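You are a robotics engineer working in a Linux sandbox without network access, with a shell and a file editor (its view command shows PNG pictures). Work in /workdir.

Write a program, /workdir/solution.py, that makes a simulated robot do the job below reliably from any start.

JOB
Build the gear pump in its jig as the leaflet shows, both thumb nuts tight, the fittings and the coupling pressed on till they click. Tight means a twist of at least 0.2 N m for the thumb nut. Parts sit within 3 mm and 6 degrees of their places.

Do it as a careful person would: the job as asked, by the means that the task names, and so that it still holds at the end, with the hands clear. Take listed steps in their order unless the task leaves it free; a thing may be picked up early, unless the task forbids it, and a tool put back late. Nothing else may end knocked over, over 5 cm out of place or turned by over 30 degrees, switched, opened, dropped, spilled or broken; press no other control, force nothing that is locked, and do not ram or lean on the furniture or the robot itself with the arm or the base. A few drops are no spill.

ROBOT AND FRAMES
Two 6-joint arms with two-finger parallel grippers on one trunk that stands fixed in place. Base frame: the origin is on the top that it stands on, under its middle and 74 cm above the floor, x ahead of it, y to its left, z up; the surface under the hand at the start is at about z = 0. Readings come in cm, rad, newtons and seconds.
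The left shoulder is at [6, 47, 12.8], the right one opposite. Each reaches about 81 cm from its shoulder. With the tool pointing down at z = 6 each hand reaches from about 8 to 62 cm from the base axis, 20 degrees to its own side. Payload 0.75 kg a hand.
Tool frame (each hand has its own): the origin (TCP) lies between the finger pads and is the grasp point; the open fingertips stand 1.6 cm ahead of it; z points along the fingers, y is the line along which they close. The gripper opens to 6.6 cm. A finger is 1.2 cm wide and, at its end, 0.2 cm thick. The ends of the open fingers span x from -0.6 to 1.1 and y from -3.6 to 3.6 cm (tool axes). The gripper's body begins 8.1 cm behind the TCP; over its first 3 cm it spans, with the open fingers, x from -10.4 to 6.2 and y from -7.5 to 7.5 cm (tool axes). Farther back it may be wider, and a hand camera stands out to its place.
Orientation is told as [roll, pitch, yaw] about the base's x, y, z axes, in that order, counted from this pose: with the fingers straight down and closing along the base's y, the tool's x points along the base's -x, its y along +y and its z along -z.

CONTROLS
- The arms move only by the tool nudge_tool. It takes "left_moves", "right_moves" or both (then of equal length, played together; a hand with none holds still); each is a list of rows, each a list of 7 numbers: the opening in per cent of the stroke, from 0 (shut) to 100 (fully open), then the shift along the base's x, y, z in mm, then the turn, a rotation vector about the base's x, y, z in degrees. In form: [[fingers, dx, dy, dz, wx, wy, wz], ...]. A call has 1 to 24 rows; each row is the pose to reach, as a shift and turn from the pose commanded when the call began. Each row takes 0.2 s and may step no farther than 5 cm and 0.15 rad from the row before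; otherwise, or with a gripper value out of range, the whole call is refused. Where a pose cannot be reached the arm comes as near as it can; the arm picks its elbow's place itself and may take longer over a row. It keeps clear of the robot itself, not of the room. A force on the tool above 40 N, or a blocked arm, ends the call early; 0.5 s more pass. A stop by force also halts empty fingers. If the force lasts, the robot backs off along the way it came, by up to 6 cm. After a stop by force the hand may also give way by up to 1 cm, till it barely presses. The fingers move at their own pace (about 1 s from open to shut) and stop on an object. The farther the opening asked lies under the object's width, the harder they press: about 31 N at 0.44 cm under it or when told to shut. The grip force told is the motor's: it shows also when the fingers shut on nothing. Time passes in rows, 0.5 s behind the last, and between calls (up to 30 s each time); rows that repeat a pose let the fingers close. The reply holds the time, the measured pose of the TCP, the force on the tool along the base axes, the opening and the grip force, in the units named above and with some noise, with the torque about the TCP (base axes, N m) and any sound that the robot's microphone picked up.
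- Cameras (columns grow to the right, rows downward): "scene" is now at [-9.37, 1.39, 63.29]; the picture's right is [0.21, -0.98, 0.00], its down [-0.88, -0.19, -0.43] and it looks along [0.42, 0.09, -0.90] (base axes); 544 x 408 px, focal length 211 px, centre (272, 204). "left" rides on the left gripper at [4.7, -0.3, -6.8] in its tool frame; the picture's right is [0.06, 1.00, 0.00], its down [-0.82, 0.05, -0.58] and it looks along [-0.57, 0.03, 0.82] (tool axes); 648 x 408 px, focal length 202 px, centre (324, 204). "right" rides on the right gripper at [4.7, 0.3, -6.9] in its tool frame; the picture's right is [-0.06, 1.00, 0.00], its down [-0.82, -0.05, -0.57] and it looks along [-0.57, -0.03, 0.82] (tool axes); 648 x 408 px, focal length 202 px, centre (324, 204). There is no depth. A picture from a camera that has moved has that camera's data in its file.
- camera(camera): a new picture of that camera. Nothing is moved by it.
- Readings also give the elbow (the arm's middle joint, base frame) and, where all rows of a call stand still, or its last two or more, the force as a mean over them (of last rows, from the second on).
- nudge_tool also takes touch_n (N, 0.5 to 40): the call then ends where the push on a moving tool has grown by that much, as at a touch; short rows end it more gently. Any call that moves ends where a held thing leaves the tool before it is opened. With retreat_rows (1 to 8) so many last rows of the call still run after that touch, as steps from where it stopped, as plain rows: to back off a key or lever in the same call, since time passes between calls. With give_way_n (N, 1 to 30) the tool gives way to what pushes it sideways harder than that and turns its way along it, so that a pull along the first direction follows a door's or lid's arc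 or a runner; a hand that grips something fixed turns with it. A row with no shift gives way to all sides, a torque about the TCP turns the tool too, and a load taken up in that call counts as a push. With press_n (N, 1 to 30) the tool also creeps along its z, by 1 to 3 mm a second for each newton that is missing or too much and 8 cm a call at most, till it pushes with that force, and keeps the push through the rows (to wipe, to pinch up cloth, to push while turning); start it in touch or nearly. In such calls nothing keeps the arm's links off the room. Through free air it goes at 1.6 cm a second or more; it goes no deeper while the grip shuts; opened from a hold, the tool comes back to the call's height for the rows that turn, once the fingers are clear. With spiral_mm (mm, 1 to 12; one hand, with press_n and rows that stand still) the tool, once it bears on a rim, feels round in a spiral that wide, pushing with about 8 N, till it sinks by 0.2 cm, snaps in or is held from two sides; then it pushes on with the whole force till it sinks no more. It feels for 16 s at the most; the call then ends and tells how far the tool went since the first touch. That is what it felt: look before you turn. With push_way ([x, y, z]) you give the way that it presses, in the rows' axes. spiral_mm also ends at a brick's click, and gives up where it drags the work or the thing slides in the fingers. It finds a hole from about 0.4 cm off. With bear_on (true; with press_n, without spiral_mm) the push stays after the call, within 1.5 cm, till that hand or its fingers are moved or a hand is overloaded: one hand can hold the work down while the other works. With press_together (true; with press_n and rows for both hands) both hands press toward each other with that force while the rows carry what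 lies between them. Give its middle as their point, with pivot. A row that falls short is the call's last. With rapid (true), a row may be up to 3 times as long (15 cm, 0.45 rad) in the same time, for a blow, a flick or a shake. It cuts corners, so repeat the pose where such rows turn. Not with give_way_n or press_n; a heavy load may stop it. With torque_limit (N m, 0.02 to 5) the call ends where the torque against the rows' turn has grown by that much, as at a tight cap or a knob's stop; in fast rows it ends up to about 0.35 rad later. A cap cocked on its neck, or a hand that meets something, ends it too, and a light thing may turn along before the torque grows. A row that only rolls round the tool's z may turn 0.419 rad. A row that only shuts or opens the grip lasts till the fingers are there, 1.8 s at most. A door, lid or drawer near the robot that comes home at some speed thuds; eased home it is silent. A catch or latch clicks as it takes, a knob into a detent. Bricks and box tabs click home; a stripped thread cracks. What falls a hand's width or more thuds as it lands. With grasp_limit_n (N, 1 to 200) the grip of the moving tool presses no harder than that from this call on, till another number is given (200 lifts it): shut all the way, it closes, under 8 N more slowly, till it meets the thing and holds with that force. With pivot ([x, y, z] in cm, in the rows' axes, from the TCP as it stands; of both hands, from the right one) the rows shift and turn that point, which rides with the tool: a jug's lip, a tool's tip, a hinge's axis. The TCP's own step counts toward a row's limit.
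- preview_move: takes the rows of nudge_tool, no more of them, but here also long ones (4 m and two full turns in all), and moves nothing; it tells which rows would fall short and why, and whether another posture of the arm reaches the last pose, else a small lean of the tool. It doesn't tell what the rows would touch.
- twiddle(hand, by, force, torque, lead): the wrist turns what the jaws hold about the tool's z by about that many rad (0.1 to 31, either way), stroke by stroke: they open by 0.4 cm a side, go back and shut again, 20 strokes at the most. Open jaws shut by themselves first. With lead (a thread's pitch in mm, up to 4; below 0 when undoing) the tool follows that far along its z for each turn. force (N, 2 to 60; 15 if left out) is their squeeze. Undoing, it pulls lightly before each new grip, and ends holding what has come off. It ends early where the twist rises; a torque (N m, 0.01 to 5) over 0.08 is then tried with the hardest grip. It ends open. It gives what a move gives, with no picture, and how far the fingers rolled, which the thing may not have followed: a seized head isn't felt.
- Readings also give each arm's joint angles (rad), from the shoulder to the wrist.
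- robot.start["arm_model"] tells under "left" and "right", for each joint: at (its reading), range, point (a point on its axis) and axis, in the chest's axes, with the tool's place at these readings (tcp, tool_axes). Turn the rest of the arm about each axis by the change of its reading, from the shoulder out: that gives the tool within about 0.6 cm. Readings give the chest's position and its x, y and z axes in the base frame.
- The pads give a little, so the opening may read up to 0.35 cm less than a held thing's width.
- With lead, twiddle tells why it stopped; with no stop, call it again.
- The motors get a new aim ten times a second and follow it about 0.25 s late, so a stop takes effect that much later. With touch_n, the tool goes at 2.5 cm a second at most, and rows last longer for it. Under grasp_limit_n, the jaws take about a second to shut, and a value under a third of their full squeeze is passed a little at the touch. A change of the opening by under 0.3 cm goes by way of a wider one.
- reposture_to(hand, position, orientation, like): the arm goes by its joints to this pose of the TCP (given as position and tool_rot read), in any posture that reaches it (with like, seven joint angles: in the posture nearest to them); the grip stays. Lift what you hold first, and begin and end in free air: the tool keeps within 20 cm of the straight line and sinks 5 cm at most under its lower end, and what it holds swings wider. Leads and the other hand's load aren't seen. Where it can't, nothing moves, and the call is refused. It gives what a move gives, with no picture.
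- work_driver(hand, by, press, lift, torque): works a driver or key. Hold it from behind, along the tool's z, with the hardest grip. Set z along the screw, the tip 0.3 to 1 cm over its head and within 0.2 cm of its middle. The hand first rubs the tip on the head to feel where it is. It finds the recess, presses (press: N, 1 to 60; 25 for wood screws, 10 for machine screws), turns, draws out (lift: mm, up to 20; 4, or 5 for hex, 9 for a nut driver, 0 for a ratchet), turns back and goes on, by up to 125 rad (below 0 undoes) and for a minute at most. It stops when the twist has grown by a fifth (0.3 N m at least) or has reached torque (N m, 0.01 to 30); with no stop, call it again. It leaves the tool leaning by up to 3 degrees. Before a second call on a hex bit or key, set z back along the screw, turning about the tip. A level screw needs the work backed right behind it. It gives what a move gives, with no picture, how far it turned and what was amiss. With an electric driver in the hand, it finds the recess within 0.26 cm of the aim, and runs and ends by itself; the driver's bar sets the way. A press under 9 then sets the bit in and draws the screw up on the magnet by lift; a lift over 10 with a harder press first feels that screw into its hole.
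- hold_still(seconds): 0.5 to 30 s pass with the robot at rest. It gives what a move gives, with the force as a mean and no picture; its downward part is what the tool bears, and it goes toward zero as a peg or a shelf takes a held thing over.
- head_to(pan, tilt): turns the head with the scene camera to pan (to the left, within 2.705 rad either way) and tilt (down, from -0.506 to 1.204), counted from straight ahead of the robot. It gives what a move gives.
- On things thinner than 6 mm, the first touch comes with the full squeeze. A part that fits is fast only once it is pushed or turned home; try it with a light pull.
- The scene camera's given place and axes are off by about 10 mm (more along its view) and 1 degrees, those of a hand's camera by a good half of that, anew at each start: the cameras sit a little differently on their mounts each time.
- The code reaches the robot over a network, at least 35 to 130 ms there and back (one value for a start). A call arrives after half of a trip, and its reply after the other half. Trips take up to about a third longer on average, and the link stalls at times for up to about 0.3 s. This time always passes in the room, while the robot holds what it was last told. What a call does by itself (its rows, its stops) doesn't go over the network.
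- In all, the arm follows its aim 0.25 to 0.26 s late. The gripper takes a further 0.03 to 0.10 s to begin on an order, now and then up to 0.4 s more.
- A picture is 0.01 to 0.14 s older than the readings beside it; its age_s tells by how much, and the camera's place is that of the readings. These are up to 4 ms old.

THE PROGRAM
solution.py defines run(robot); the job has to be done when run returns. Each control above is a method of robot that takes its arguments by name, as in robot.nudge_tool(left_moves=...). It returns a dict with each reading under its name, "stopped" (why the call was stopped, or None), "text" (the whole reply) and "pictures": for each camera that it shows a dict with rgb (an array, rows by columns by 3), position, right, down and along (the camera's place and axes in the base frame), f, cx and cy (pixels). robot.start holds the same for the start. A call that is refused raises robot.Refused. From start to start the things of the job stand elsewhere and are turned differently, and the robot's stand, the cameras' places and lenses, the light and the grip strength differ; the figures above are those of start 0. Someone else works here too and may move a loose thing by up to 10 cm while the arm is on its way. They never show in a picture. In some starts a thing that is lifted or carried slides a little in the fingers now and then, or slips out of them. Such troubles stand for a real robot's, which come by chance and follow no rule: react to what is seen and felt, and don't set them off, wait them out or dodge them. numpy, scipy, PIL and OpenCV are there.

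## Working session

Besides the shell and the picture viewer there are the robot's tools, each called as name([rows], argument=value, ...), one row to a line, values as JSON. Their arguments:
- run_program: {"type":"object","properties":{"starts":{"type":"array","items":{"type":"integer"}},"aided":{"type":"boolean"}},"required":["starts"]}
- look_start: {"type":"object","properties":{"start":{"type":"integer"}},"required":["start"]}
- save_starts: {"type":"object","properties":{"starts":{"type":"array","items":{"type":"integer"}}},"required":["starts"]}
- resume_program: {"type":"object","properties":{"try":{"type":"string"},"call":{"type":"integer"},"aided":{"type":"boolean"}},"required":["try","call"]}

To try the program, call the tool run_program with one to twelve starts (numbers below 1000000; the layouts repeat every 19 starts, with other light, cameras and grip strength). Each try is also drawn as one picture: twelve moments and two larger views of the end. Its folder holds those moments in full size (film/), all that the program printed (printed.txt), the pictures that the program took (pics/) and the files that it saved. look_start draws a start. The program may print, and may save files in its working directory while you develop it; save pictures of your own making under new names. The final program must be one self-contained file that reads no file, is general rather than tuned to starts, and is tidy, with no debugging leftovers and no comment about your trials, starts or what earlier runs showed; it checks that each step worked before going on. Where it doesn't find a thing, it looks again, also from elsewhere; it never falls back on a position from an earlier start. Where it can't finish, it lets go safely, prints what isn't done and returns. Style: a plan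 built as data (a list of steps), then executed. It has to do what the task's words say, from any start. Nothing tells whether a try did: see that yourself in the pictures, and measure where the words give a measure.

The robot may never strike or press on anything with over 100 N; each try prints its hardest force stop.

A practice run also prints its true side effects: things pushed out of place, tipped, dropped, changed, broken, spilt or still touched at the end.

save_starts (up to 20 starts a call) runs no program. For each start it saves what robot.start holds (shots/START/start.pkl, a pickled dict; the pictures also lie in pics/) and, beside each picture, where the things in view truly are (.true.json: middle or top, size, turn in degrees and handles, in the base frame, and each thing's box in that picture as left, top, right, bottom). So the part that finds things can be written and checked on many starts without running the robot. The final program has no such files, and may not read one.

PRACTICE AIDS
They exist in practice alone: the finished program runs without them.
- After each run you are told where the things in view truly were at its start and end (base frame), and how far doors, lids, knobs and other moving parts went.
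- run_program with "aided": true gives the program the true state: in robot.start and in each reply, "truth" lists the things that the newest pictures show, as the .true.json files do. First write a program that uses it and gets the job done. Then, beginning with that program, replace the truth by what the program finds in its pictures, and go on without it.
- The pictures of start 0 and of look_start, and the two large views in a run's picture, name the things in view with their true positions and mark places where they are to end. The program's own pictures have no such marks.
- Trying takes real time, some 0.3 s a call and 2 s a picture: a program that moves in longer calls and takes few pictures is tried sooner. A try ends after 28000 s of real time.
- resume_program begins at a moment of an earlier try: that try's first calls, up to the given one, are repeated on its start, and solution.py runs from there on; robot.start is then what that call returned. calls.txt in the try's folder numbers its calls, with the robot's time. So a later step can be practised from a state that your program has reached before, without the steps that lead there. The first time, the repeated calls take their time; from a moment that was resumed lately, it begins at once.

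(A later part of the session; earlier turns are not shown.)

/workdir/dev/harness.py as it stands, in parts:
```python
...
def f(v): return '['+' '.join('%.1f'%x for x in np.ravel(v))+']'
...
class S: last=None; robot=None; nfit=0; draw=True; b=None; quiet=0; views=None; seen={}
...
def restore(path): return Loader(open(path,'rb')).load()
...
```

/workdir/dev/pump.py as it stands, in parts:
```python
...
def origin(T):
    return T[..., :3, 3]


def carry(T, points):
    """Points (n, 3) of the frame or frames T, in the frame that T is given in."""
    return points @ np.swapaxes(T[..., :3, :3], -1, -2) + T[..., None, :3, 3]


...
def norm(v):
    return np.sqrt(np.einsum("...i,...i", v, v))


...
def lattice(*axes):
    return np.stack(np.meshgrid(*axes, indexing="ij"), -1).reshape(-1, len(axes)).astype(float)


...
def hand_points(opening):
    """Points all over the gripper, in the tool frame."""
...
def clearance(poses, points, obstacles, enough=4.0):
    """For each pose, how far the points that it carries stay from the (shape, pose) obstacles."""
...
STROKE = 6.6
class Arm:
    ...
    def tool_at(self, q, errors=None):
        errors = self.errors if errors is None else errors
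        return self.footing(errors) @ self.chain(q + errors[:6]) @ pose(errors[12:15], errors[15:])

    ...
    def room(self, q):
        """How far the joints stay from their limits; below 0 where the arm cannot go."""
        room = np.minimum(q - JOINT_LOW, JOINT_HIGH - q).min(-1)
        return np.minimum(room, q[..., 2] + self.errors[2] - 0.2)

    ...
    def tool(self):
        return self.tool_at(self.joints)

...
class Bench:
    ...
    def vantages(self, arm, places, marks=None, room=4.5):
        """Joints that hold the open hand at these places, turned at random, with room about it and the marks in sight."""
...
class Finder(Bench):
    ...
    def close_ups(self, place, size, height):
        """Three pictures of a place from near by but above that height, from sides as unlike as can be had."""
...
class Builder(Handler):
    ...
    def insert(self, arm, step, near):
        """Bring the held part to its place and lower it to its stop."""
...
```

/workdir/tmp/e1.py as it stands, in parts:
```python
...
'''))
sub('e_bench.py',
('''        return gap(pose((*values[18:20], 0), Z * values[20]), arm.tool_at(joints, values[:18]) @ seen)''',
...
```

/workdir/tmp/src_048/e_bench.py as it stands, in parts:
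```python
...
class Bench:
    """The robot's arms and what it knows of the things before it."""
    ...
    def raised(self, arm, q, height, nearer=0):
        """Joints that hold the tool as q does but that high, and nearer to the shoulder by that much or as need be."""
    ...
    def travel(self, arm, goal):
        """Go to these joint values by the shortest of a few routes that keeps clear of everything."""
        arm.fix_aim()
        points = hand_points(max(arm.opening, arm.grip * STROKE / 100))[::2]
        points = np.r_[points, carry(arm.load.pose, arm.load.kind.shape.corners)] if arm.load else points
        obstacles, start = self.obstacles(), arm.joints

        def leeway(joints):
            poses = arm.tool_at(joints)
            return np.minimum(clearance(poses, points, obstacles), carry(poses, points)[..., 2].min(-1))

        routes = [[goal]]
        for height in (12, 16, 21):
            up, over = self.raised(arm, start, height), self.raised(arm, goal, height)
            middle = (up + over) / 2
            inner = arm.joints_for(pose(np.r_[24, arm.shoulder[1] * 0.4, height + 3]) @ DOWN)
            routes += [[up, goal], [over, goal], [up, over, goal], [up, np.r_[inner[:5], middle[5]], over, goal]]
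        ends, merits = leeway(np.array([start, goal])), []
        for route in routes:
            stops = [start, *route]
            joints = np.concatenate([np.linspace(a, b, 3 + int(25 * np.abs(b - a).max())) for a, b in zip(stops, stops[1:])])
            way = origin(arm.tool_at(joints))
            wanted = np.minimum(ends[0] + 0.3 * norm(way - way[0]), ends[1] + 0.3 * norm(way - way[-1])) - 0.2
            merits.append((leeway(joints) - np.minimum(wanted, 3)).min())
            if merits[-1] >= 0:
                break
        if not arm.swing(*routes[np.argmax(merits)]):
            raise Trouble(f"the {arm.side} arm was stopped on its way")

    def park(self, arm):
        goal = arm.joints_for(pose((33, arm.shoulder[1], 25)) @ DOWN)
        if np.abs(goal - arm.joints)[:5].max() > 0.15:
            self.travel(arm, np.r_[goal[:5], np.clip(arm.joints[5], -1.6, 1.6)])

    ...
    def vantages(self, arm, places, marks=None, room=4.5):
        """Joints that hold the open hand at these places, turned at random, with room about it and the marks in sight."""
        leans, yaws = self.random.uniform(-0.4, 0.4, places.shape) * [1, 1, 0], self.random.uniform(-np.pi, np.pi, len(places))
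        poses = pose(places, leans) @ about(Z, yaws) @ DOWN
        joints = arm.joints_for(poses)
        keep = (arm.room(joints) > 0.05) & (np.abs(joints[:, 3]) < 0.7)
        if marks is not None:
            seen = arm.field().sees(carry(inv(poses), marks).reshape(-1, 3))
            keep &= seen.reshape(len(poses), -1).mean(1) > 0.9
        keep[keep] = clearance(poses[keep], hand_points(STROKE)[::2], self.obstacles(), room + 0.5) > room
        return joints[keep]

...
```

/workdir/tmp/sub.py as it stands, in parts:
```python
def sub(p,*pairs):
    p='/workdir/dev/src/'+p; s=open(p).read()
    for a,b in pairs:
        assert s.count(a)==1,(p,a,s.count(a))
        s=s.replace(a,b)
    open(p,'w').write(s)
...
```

```bash
cd /workdir; for s in 118 106 115; do echo "=== $s"; awk '/== c.* 3 drive gear/,0' runs/049_start$s/dbg.txt | grep -E "GAUGE|TROUBLE|INJECT|INSPECT| ! |shut|hold|lower|CUT" | cut -c1-215; done
```

```text
=== 118
  hold drive gear [30.5 -5.5 0.0] -> [36.9 -4.2 1.9] right 0.0 leans 0 0 yaws -128 -120
  hold drive gear [30.5 -5.6 -0.1] -> [36.9 -4.2 1.9] right 0.0 leans 0 0 yaws -128 -120
  c170 lower [0.4 -0.5 -1.9 -0.4 0.4 -0.2] z 4.35 F [-2.0 -1.0 3.0] w 2.78
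  c171 shut -> 0.9 32.1N
INJECTED c173 drop of drive gear at [32.25, -10.56, 14.92]
  c174 ! {'stopped': 'slip'}
TROUBLE c174 the drive gear has left the fingers
  #50 c183 INSPECT drive gear at [32.1 -10.5 12.5] -> [34.6 -8.0 6.3] merit 0.30 sup 0.20 n135 err [71.3 -96.0 29.3] tilt 130/109 cpu 52
  #53 c204 INSPECT drive gear at [27.8 -1.8 0.2] -> [27.9 -3.7 2.5] merit 1.08 sup 0.64 n232 err [-0.9 -1.1 0.3] tilt 110/109 cpu 66
  hold drive gear [27.9 -3.7 2.5] -> [8.9 -8.0 1.7] left 4.0 leans 21 0 yaws 87 0
  hold drive gear [27.9 -3.6 2.4] -> [8.9 -8.0 1.7] left 3.8 leans 20 0 yaws 88 0
  c213 lower [0.6 -1.4 9.0 -0.5 -0.2 0.2] z 2.24 F [0.8 2.1 7.6] w 2.81
TROUBLE c215 the drive gear was missed by the fingers
  #58 c223 INSPECT drive gear at [28.1 -0.7 1.3] -> [28.4 -3.7 2.9] merit 0.86 sup 0.43 n214 err [-0.1 -1.3 1.3] tilt 116/108 cpu 82
  #61 c248 INSPECT drive gear at [28.4 -1.8 0.0] -> [28.3 -3.5 3.0] merit 0.85 sup 0.43 n320 err [-0.0 -0.3 1.8] tilt 118/108 cpu 95
  #64 c256 INSPECT drive gear at [36.9 -5.8 0.0] -> [36.9 -4.1 2.0] merit 0.36 sup 0.11 n452 err [89.3 -34.5 37.0] tilt 5/108 cpu 126
  #67 c263 INSPECT drive gear at [36.9 1.2 0.0] -> [38.6 -2.4 3.7] merit 0.32 sup 0.09 n350 err [85.1 -20.4 47.5] tilt 37/108 cpu 158
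  #71 c309 INSPECT drive gear at [28.2 -1.8 0.0] -> [28.2 -3.8 2.4] merit 0.72 sup 0.51 n303 err [-0.3 -0.5 0.2] tilt 108/108 cpu 180
  hold drive gear [28.4 -3.7 2.9] -> [25.1 -2.0 1.7] left 4.3 leans 6 30 yaws 97 180
  hold drive gear [28.5 -3.6 2.8] -> [25.1 -2.0 1.7] left 4.5 leans 7 30 yaws 98 180
  c316 lower [-0.7 0.8 -0.6 0.6 0.1 -0.1] z 0.82 F [-0.1 -1.0 3.9] w 2.8
  c317 shut -> 0.89 32.2N
TROUBLE c319 the drive gear has left the fingers
  #76 c327 INSPECT drive gear at [19.8 5.4 11.4] -> [14.8 9.4 2.5] merit 0.51 sup 0.13 n503 err [-58.5 84.8 27.0] tilt 58/109 cpu 198
  #79 c349 INSPECT drive gear at [22.2 0.0 0.0] -> [20.3 1.0 2.4] merit 0.95 sup 0.75 n187 err [-0.4 0.1 0.1] tilt 109/109 cpu 212
  hold drive gear [20.3 1.0 2.4] -> [12.9 -6.0 1.7] right 3.0 leans 12 7 yaws -20 0
  hold drive gear [20.4 0.9 2.3] -> [12.9 -6.0 1.7] right 3.1 leans 12 7 yaws -20 0
  c357 lower [0.1 -0.4 -0.0 0.3 -0.1 -0.4] z 0.79 F [1.2 1.5 4.7] w 2.75
  c358 shut -> 0.9 32.3N
  #82 c365 GAUGE drive gear firm [-0.7 -0.1 -0.7 -0.2 0.7 0.2] merits 0.37 0.33 0.35 0.39 0.45 0.43 before err [0.6 -1.7 -0.7] tilt 90/90 after err [-0.2 -1.8 0.3] tilt 89/90
  c374 lower [1.4 1.4 4.0 0.5 0.6 0.1] z 1.55 F [-2.3 -9.2 -0.1] w 0.9
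  hold drive gear [12.9 -6.0 1.7] -> [20.0 0.0 0.0] right 6.9 leans 45 45 yaws -180 0
  hold drive gear [13.3 -5.8 1.7] -> [20.0 0.0 0.0] right 8.0 leans 54 37 yaws 2 180
  c386 lower [0.7 -0.5 -1.4 0.5 0.4 -0.2] z 1.29 F [-0.6 -2.1 4.4] w 2.79
  c387 shut -> 0.92 31.9N
  #85 c395 GAUGE drive gear firm [-0.1 -0.6 0.7 -1.4 -1.2 2.7] merits 0.43 0.23 0.25 0.39 0.42 0.43 before err [0.3 -1.0 -0.6] tilt 0/13 after err [-0.7 -1.3 -1.3] tilt 1/13
  c402 lower [-3.1 2.3 4.4 0.5 1.2 -0.4] z -0.16 F [3.1 4.0 8.6] w 0.93
  hold drive gear [20.0 0.0 0.0] -> [36.9 -4.2 1.9] right 0.2 leans 0 0 yaws -165 165
TROUBLE c406 the drive gear is not where it was
  #89 c412 INSPECT drive gear at [20.0 -0.0 3.1] -> [19.6 0.5 1.4] merit 0.96 sup 0.68 n326 err [-1.4 -1.7 -0.8] tilt 80/80 cpu 242
  hold drive gear [19.6 0.5 1.4] -> [16.0 -6.0 0.0] right 15.0 leans 27 52 yaws 174 135
  hold drive gear [19.6 0.5 1.4] -> [16.0 -6.0 0.0] right 14.9 leans 27 52 yaws 174 135
  c422 lower [1.2 2.0 3.8 0.9 -0.3 -0.1] z 2.28 F [-2.0 -6.3 8.0] w 2.81
  c423 shut -> 0.91 31.5N
  #92 c430 GAUGE drive gear firm [-1.5 -0.4 0.9 0.8 1.1 0.5] merits 0.60 0.57 0.38 0.19 0.65 0.65 before err [-1.7 -0.9 3.6] tilt 0/2 after err [-1.0 -1.4 1.8] tilt 2/2
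  c437 lower [-0.8 2.4 7.5 0.7 -0.2 -0.4] z 0.15 F [0.6 -0.5 3.3] w 0.91
  hold drive gear [16.0 -6.0 0.0] -> [36.9 -4.2 1.9] right 0.0 leans 0 0 yaws -90 -120
  hold drive gear [16.0 -5.9 -0.1] -> [36.9 -4.2 1.9] right 0.0 leans 0 0 yaws -90 -120
  c448 lower [-0.8 -0.2 0.1 -0.4 0.2 -0.3] z 4.52 F [1.3 1.7 5.0] w 2.78
  c449 shut -> 0.9 31.6N
  #95 c456 GAUGE drive gear firm [-0.1 -0.6 -0.0 0.7 -0.2 -0.1] merits 0.44 0.44 0.26 0.43 0.45 0.45 before err [-0.7 -0.8 -1.1] tilt 1/1 after err [-0.5 -0.9 -1.1] tilt 1/1
  c460 lower [-0.7 -0.2 0.2 -0.3 0.8 0.0] z 3.47 F [-9.0 -10.2 -3.3] w 0.9
  c467 lower [0.2 0.1 0.5 -0.2 0.9 -0.0] z 2.55 F [2.5 2.5 4.1] w 0.9
  c472 lower [0.0 0.2 1.7 0.1 -0.1 -0.0] z 1.87 F [0.3 -1.2 5.7] w 0.9
  hold idler gear [15.5 -13.1 0.1] -> [36.9 -7.3 3.0] right 2.0 leans 0 0 yaws -156 -89
  hold idler gear [15.5 -13.1 -0.1] -> [36.9 -7.3 3.0] right 2.0 leans 0 0 yaws -156 -89
  c482 lower [-0.4 -0.0 -1.3 -0.3 0.3 -0.1] z 0.49 F [-0.7 0.4 4.5] w 5.18
  c483 shut -> 3.26 32.6N
  #105 c490 GAUGE idler gear firm [-0.4 -0.0 0.3 -0.0 -0.8 0.0] merits 0.64 0.64 0.20 0.64 0.64 0.64 before err [-0.4 -0.8 -0.6] tilt 0/0 after err [-0.3 -0.5 -0.9] tilt 1/0
  c495 lower [-1.0 -0.6 0.2 -0.2 0.5 -0.0] z 5.98 F [-0.9 -2.7 2.9] w 3.26
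  c500 lower [2.4 3.6 6.9 0.7 -0.4 -0.0] z 5.55 F [-9.4 -12.4 -0.5] w 3.26
  c510 lower [-0.4 1.8 15.2 0.7 -0.7 -0.3] z 5.41 F [2.4 5.8 13.7] w 3.27
  #110 c518 GAUGE idler gear firm [-0.3 -0.0 -0.2 -0.2 1.7 0.2] merits 0.66 0.21 0.26 0.23 0.65 0.66 before err [-0.6 -0.4 -2.1] tilt 0/3 after err [-0.6 0.2 -1.9] tilt 2/3
  c523 lower [0.2 0.7 -1.5 0.2 0.2 -0.0] z 5.81 F [1.5 2.5 4.4] w 3.27
  c527 lower [1.1 1.1 0.8 0.4 0.0 -0.1] z 4.94 F [1.6 3.5 3.3] w 3.27
  c533 lower [-0.2 0.5 -0.4 0.1 0.5 0.1] z 3.84 F [-3.5 -5.5 1.3] w 3.27
  c538 lower [0.8 1.1 1.3 -0.3 0.2 0.3] z 2.91 F [-6.6 -8.6 1.2] w 3.26
=== 106
  hold drive gear [14.2 17.4 -0.1] -> [36.3 -4.3 1.9] left 1.0 leans 15 15 yaws 123 136
  hold drive gear [14.2 17.3 -0.2] -> [36.3 -4.3 1.9] left 1.0 leans 15 15 yaws 122 136
  c232 lower [-1.0 0.4 0.4 0.1 0.0 -0.3] z 4.45 F [0.3 -2.2 5.6] w 2.75
  c233 shut -> 0.89 30.1N
INJECTED c235 drop of drive gear at [29.02, 3.27, 15.04]
  c236 ! {'stopped': 'slip'}
TROUBLE c236 the drive gear has left the fingers
  #59 c249 INSPECT drive gear at [29.3 3.8 12.0] -> [25.6 8.7 1.8] merit 0.40 sup 0.13 n429 err [115.6 -22.5 26.0] tilt 38/90 cpu 59
  #62 c271 INSPECT drive gear at [15.2 8.8 -0.1] -> [17.1 9.3 1.8] merit 0.99 sup 0.52 n332 err [-2.7 -1.9 -0.8] tilt 93/90 cpu 73
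  hold drive gear [17.1 9.3 1.8] -> [12.0 6.0 0.0] left 15.5 leans 45 52 yaws 25 -15
  hold drive gear [17.2 9.4 1.7] -> [12.0 6.0 0.0] left 14.6 leans 40 52 yaws -165 180
  c282 lower [-0.4 1.4 -0.1 -0.0 -0.1 0.2] z 1.61 F [-0.9 -1.0 3.9] w 2.81
  c283 shut -> 0.88 30.1N
  c285 ! {'stopped': 'stopped in row 18 (left hand): the held thing left the tool; the commanded pose is now the measured one', 'heard': 'thud'}
TROUBLE c285 the drive gear has left the fingers
  #67 c295 INSPECT drive gear at [10.8 16.4 9.9] -> [12.2 16.6 7.2] merit 0.01 sup 0.05 n197 err [111.1 -11.1 85.3] tilt 30/109 cpu 87
  #70 c315 INSPECT drive gear at [-1.4 16.3 -0.0] -> [-3.0 15.0 2.4] merit 0.88 sup 0.54 n221 err [-3.3 -3.9 -0.8] tilt 110/109 cpu 95
  #73 c322 INSPECT drive gear at [1.2 17.2 0.0] -> [-2.9 15.1 2.2] merit 0.74 sup 0.49 n408 err [-2.6 -3.5 -1.2] tilt 108/109 cpu 100
  #77 c368 INSPECT drive gear at [-1.3 16.3 -0.2] -> [-3.0 15.0 2.3] merit 0.75 sup 0.57 n308 err [-3.2 -4.4 -0.2] tilt 106/109 cpu 125
  hold drive gear [-3.0 15.0 2.4] -> [8.9 6.0 1.7] left 5.1 leans 20 0 yaws -140 180
  hold drive gear [-2.9 15.1 2.3] -> [8.9 6.0 1.7] left 5.1 leans 20 0 yaws -140 180
  c377 lower [-0.7 0.3 0.5 0.2 0.6 -0.2] z 0.79 F [0.2 -1.8 5.8] w 2.75
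  c378 shut -> 0.92 29.9N
  #80 c385 GAUGE drive gear firm [0.7 -0.3 -0.5 1.1 -0.5 -0.1] merits 0.63 0.66 0.62 0.63 0.60 0.61 before err [-1.9 -1.7 -2.4] tilt 90/89 after err [-2.6 -1.9 -1.6] tilt 89/89
  c392 lower [1.0 -3.6 4.6 -0.7 0.3 0.0] z 1.61 F [0.1 0.9 5.2] w 0.91
  hold drive gear [8.9 6.0 1.7] -> [12.0 6.0 0.0] left 6.8 leans 37 52 yaws 0 180
  hold drive gear [8.6 5.6 1.9] -> [12.0 6.0 0.0] left 6.9 leans 38 52 yaws 0 180
  c402 lower [-0.2 0.5 0.2 0.2 0.3 0.2] z 1.84 F [0.8 -1.9 2.9] w 2.77
  c403 shut -> 0.88 29.8N
  #83 c411 GAUGE drive gear firm [0.8 0.1 2.9 12.0 -1.0 -9.0] merits 0.18 0.21 0.37 0.30 0.24 0.19 before err [-1.3 -1.8 -3.0] tilt 0/2 after err [-4.6 -1.6 -4.2] tilt 1/2
  c419 lower [0.2 -0.6 2.9 -0.7 0.2 0.2] z -0.31 F [1.0 -1.3 6.3] w 0.87
  hold drive gear [12.0 6.0 0.0] -> [36.3 -4.3 1.9] right 0.2 leans 0 0 yaws 135 -74
  hold drive gear [12.1 5.9 -0.1] -> [36.3 -4.3 1.9] right 0.2 leans 0 0 yaws 141 -74
  c429 lower [0.2 -1.2 -2.5 -0.1 0.1 0.2] z 4.23 F [1.4 7.3 3.1] w 2.8
  c430 shut -> 0.9 30.2N
  #86 c437 GAUGE drive gear firm [-0.2 -0.1 0.7 0.1 -1.3 0.1] merits 0.58 0.25 0.32 0.31 0.58 0.58 before err [-0.9 0.3 -0.5] tilt 0/1 after err [-0.7 -0.2 -1.2] tilt 1/1
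  c441 lower [-0.1 0.7 0.1 0.2 0.3 -0.1] z 3.42 F [13.6 16.6 0.2] w 0.9
  c448 lower [-0.9 -0.8 -5.7 -0.7 0.4 0.1] z 1.93 F [-8.3 -11.2 -2.8] w 0.9
  c451 lower [0.3 -0.0 0.6 -0.1 -0.0 0.0] z 1.75 F [3.5 4.3 7.3] w 0.9
  hold idler gear [26.5 1.5 0.0] -> [36.3 -7.3 3.0] right 2.0 leans 0 0 yaws -125 -90
  hold idler gear [26.4 1.4 -0.2] -> [36.3 -7.3 3.0] right 2.0 leans 0 0 yaws -95 -90
  c462 lower [-0.9 0.9 0.2 0.5 0.2 0.2] z 0.60 F [1.1 4.0 3.4] w 5.21
  c463 shut -> 3.3 30.4N
  #96 c470 GAUGE idler gear firm [-0.8 -0.2 0.1 -0.0 -0.6 0.0] merits 0.68 0.67 0.23 0.63 0.67 0.68 before err [-1.4 -0.3 -1.2] tilt 0/0 after err [-1.2 0.4 -1.3] tilt 1/0
  c475 lower [0.3 -0.2 -1.4 -0.3 0.5 -0.3] z 5.82 F [0.5 0.2 2.2] w 3.3
  c477 lower [-0.7 -0.6 -2.0 -0.0 0.2 0.2] z 4.66 F [4.0 4.1 4.2] w 3.3
  c484 lower [0.4 0.7 -1.0 0.2 0.0 -0.5] z 3.79 F [1.0 1.9 3.2] w 3.3
  c489 lower [0.2 0.1 1.0 -0.5 0.3 0.1] z 2.89 F [-3.5 -4.2 4.4] w 3.3
=== 115
  hold drive gear [24.7 41.2 0.1] -> [32.0 0.5 1.9] left 0.0 leans 0 0 yaws 161 105
  hold drive gear [24.6 41.3 -0.0] -> [32.0 0.5 1.9] left 0.0 leans 0 0 yaws 161 105
  c201 lower [0.5 -0.6 -0.0 0.3 -0.2 -0.5] z 4.61 F [-0.8 -0.8 5.9] w 2.77
  c202 shut -> 0.92 32.9N
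INJECTED c204 drop of drive gear at [32.1, 22.2, 13.8]
  c205 ! {'stopped': 'slip'}
TROUBLE c205 the drive gear has left the fingers
  #55 c215 INSPECT drive gear at [32.0 22.3 11.2] -> [25.5 18.5 3.6] merit 0.39 sup 0.15 n505 err [-17.5 -139.9 7.3] tilt 85/0 cpu 57
  #58 c234 INSPECT drive gear at [30.0 33.3 -0.1] -> [30.0 33.2 0.2] merit 1.16 sup 0.81 n481 err [-2.3 1.6 1.7] tilt 0/0 cpu 67
  hold drive gear [30.0 33.2 0.2] -> [32.0 0.5 1.9] left 0.1 leans 0 0 yaws 128 90
  hold drive gear [30.0 33.2 0.1] -> [32.0 0.5 1.9] left 0.1 leans 0 0 yaws 128 90
  c241 lower [-1.0 0.2 0.2 0.1 -0.1 0.1] z 4.71 F [-0.2 -0.7 3.8] w 2.8
  c242 shut -> 0.91 32.6N
  #61 c249 GAUGE drive gear firm [-0.4 0.1 0.3 -0.2 -0.2 -0.2] merits 0.57 0.57 0.24 0.55 0.57 0.59 before err [-0.9 0.8 0.5] tilt 1/1 after err [-0.9 0.5 0.3] tilt 1/1
  c254 lower [-0.1 0.4 -1.7 0.8 -0.6 0.1] z 3.33 F [-3.0 8.9 0.0] w 0.91
  c260 lower [-0.3 -0.6 0.0 0.7 -0.5 0.1] z 2.57 F [2.0 -3.9 2.9] w 0.91
  c266 lower [0.6 -0.0 1.0 -0.1 -0.4 -0.1] z 1.87 F [5.5 -9.0 11.7] w 0.91
  hold idler gear [44.8 33.9 0.1] -> [32.0 -2.6 3.0] left 1.9 leans 0 0 yaws 164 90
  hold idler gear [44.7 34.0 0.0] -> [32.0 -2.6 3.0] left 1.9 leans 0 0 yaws 163 90
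  c276 lower [-2.3 -1.6 -1.8 -0.1 0.6 0.1] z 0.64 F [-9.7 3.4 1.1] w 5.22
  c277 shut -> 3.27 32.7N
  #71 c284 GAUGE idler gear firm [-0.2 0.1 -0.1 -0.5 -0.4 -0.1] merits 0.72 0.72 0.26 0.69 0.72 0.72 before err [-0.1 1.0 -0.7] tilt 1/1 after err [-0.1 0.8 -0.6] tilt 2/1
  c290 lower [-1.1 -0.1 -2.4 0.8 -0.6 -0.3] z 5.75 F [10.7 -22.7 -0.4] w 3.27
  c296 lower [-1.1 -0.5 0.4 0.5 -0.9 -0.2] z 4.93 F [9.2 -18.4 0.1] w 3.27
  c303 lower [-0.6 -0.9 -1.6 0.9 -0.8 0.1] z 3.78 F [0.5 -3.7 4.1] w 3.27
  c308 lower [0.4 0.3 1.4 -0.3 -0.7 -0.1] z 2.98 F [-8.4 16.9 -0.9] w 3.27
```

View /workdir/runs/049_start120/film.png

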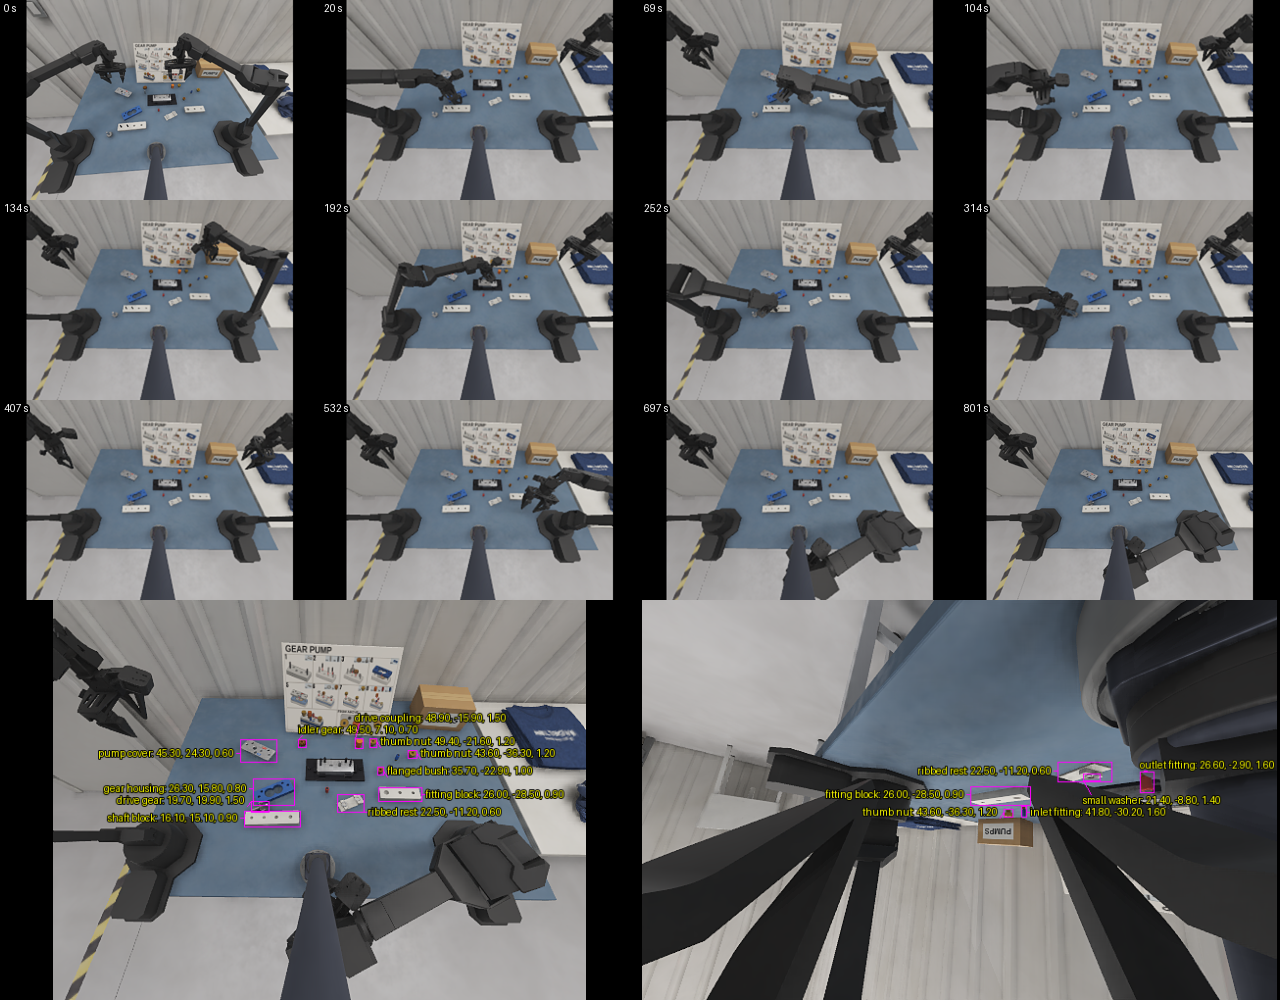

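```bash
cd /workdir/tmp; cat > e.py <<'E'
from sub import *
sub('e_bench.py',
("""            routes += [[up, goal], [over, goal], [up, over, goal], [up, np.r_[inner[:5], middle[5]], over, goal]]
""","""            routes += [[up, goal], [over, goal], [up, over, goal], [up, np.r_[inner[:5], middle[5]], over, goal]]
        routes += [[up, self.raised(arm, start, 21, 14), self.raised(arm, goal, 21, 14), over, goal]]     # round the mast
"""),
("""        keep = (arm.room(joints) > 0.05) & (np.abs(joints[:, 3]) < 0.7)
""","""        keep = (arm.room(joints) > 0.05) & (np.abs(joints[:, 3]) < 0.7)
        x, y, _ = carry(poses, hand_points(STROKE)[::2]).T
        keep &= ((x > 0) | (y * np.sign(arm.shoulder[1]) > 12)).all(0)      # behind the mast a hand may get caught
"""))
E
../py e.py; cd ..; ./py dev/build.py
cat > tmp/route.py <<'E'
import sys,glob; sys.path.insert(0,'/workdir/dev')
from harness import *
class R:
    class Refused(Exception): pass
S.robot=R()
for n in (290,304):
    b,tag=restore(f'/workdir/runs/049_start120/ck/{n}.pk'); arm=b.arms[1]
    print(n,f(origin(arm.tool)),f(57.3*arm.joints))
    w=carry(arm.tool,hand_points(STROKE)); print(' hand',f(w.min(0)),f(w.max(0)),'mast',clearance(arm.tool[None],hand_points(STROKE),b.furniture[:1],20))
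    arm.aim_known=True
    def swing(*goals):
        st=[arm.joints,*goals]; js=np.concatenate([np.linspace(a,c,12) for a,c in zip(st,st[1:])])
        print(' route',[f(origin(arm.tool_at(g))) for g in goals]); print('  ',f(clearance(arm.tool_at(js),hand_points(STROKE),b.furniture[:1],20))); return True
    arm.swing=swing; b.park(arm)
b,tag=restore('/workdir/runs/049_start120/ck/190.pk')
Bench.look_from=lambda b,arm,j: (arm.side,f(origin(arm.tool_at(j))))
for p in [(-5.8,-5.2,0),(-3,15,0),(-4,-12,0),(1,9.5,0),(7,0,0),(-3,-25,0),(2,-13,0)]:
    t=time.time(); print(p,b.close_ups(np.array(p,float),2.5,6.2),'%.1f'%(time.time()-t))
E
./py tmp/route.py
```

```text
290 [-12.1 -5.8 16.7] [118.9 42.4 46.8 -10.7 105.9 156.9]
 hand [-22.9 -12.7 14.4] [-6.6 3.8 37.5] mast [1.18]
 route ['[-12.1 -5.8 21.0]', '[-6.4 -18.7 21.0]', '[19.0 -47.0 25.0]', '[33.0 -47.1 25.0]', '[33.0 -47.1 25.0]']
   [1.2 1.1 1.0 0.9 0.8 0.7 0.6 0.5 0.4 0.4 0.3 0.2 0.2 0.2 0.4 0.9 1.5 1.9 2.6 3.2 3.7 4.5 5.5 6.5 6.5 7.1 10.1 13.6 15.7 19.6 20.0 20.0 20.0 20.0 20.0 20.0 20.0 20.0 20.0 20.0 20.0 20.0 20.0 20.0 20.0 20.0 20.0 20.0 20.0 20.0 20.0 20.0 20.0 20.0 20.0 20.0 20.0 20.0 20.0 20.0]
304 [-10.8 -5.2 18.1] [116.9 49.7 33.3 -11.4 119.3 152.3]
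 hand [-22.1 -10.4 16.0] [-6.0 5.7 38.2] mast [0.16]
 route ['[-10.1 -7.1 21.0]', '[-5.6 -18.2 21.0]', '[19.0 -47.0 25.0]', '[33.0 -47.1 25.0]', '[33.0 -47.1 25.0]']
   [0.2 -0.0 -0.2 -0.3 -0.5 -0.6 -0.7 -0.9 -1.0 -1.0 -1.1 -1.1 -1.1 -1.1 -0.8 -0.1 0.4 0.7 1.3 2.0 2.5 3.0 3.9 4.9 4.9 5.6 9.3 13.3 15.9 19.7 20.0 20.0 20.0 20.0 20.0 20.0 20.0 20.0 20.0 20.0 20.0 20.0 20.0 20.0 20.0 20.0 20.0 20.0 20.0 20.0 20.0 20.0 20.0 20.0 20.0 20.0 20.0 20.0 20.0 20.0]
(-5.8, -5.2, 0) [('right', '[7.8 -4.5 19.6]'), ('right', '[-1.3 -16.8 12.6]'), ('right', '[-12.7 -17.0 12.4]')] 0.1
(-3, 15, 0) [('left', '[-4.9 18.4 11.0]'), ('left', '[-8.5 18.2 11.0]'), ('left', '[3.6 20.4 10.4]')] 0.1
(-4, -12, 0) [('right', '[-17.9 -20.0 10.3]'), ('right', '[-2.4 -22.7 10.4]'), ('right', '[-2.9 -18.3 11.9]')] 0.1
(1, 9.5, 0) [('right', '[10.7 10.5 10.8]'), ('right', '[7.6 9.7 11.8]'), ('right', '[14.4 12.1 10.2]')] 0.2
(7, 0, 0) [('right', '[12.9 -3.7 10.2]'), ('right', '[11.2 2.8 10.8]'), ('right', '[9.9 9.9 10.4]')] 0.2
(-3, -25, 0) [('right', '[3.0 -27.4 10.2]'), ('right', '[-8.5 -35.2 11.2]'), ('right', '[-7.5 -19.6 10.3]')] 0.2
(2, -13, 0) [('right', '[8.3 -2.9 11.1]'), ('right', '[3.3 -19.5 11.5]'), ('right', '[7.3 -15.6 10.4]')] 0.2
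```

```bash
cd /workdir/tmp; cat > e.py <<'E'
from sub import *
sub('e_bench.py',
("""        routes += [[up, self.raised(arm, start, 21, 14), self.raised(arm, goal, 21, 14), over, goal]]     # round the mast
""","""        routes += [[self.raised(arm, start, 0, 14), over, goal], [up, self.raised(arm, goal, 0, 14), goal]]    # round the mast
"""))
E
../py e.py; cd ..; ./py dev/build.py; ./py tmp/route.py | head -8; diff runs/048_start120/solution.py dev/pump.py
cat > tmp/smoke.py <<'E'
import sys; sys.path.insert(0,'/workdir/dev')
from harness import *
class R:
    class Refused(Exception): pass
S.robot=R()
import glob
for run in ('049_start120','049_start115','047_start102','047_start109'):
    p=sorted(glob.glob(f'/workdir/runs/{run}/ck/*.pk'),key=lambda p:int(p.split('/')[-1][:-3]))[0]
    b,tag=restore(p)
    shifts=b.random.uniform((-24,-30,13),(10,30,22),(2500,3)); marks=carry(b.jig,lattice((-4,0,4),(-9,-3,3,9),[1.5]))
    print(run,tag,f(origin(b.jig)),[len(b.vantages(a,origin(b.jig)+shifts[norm(shifts)<30],marks)) for a in b.arms], [len(b.vantages(a,np.zeros((0,3)))) for a in b.arms] if 0 else '')
E
./py tmp/smoke.py
```

```text
290 [-12.1 -5.8 16.7] [118.9 42.4 46.8 -10.7 105.9 156.9]
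 hand [-22.9 -12.7 14.4] [-6.6 3.8 37.5] mast [1.18]
 route ['[-6.4 -18.7 16.7]', '[33.0 -47.1 25.0]', '[33.0 -47.1 25.0]']
   [1.2 1.2 1.2 1.6 2.3 2.8 3.3 4.0 4.5 5.0 5.9 6.9 6.9 5.4 7.0 8.9 12.2 17.1 20.0 20.0 20.0 20.0 20.0 20.0 20.0 20.0 20.0 20.0 20.0 20.0 20.0 20.0 20.0 20.0 20.0 20.0]
304 [-10.8 -5.2 18.1] [116.9 49.7 33.3 -11.4 119.3 152.3]
 hand [-22.1 -10.4 16.0] [-6.0 5.7 38.2] mast [0.16]
 route ['[-5.6 -18.2 18.1]', '[33.0 -47.1 25.0]', '[33.0 -47.1 25.0]']
   [0.2 -0.3 -0.5 -0.4 -0.1 0.6 1.2 1.8 2.7 3.3 4.0 5.1 5.1 4.3 6.6 9.3 12.6 17.5 20.0 20.0 20.0 20.0 20.0 20.0 20.0 20.0 20.0 20.0 20.0 20.0 20.0 20.0 20.0 20.0 20.0 20.0]
673a674
>         self.phases = about(Z, TOOTH * np.arange(4 if self.turns == 12 else 1) / 4)     # how a gear's teeth may stand
1049a1051
>         routes += [[self.raised(arm, start, 0, 14), over, goal], [up, self.raised(arm, goal, 0, 14), goal]]    # round the mast
1078a1081,1082
>         x, y, _ = carry(poses, hand_points(STROKE)[::2]).T
>         keep &= ((x > 0) | (y * np.sign(arm.shoulder[1]) > 12)).all(0)      # behind the mast a hand may get caught
1663,1664c1667,1668
<         firm, guesses = recognise(views, kind, thing.pose, thing.doubt + spread((0.04, 0.01, 0.04), (0.003, 0.01, 0.005))), []
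<         drops = np.arange(-0.6, 1.5, 0.04)
---
>         firm, *rolled = (recognise(views, kind, T, thing.doubt + spread((0.04, 0.01, 0.04), (0.003, 0.01, 0.005))) for T in thing.pose @ kind.phases)
>         drops, guesses = np.arange(-0.6, 1.5, 0.04), []
1672c1676
<         found = slid if slid.merit > firm.merit + 0.13 else firm
---
>         found = max([firm, slid, *rolled], key=lambda found: found.merit + 0.13 * (found is firm))
1728c1732
< ATTEMPTS = 10
---
> ATTEMPTS = 25       # for one part; each stage of taking up one that has fallen counts
049_start120 0 idler axle [36.6 -6.4 0.0] [128, 308] 
049_start115 0 idler axle [32.0 -1.0 0.0] [206, 252] 
047_start102 0 idler axle [27.1 -5.8 0.0] [168, 313] 
047_start109 0 idler axle [26.0 -5.8 0.0] [182, 278] 
```

```bash
cd /workdir; cp dev/pump.py solution.py; rm -rf tmp/src_050; cp -r dev/src tmp/src_050; ./py -c "import runpy; m=runpy.run_path('solution.py'); print(len(m['PLAN']), m['ATTEMPTS'])"; grep -c "open(\|pickle\|truth" solution.py
```

```text
15 25
0
```

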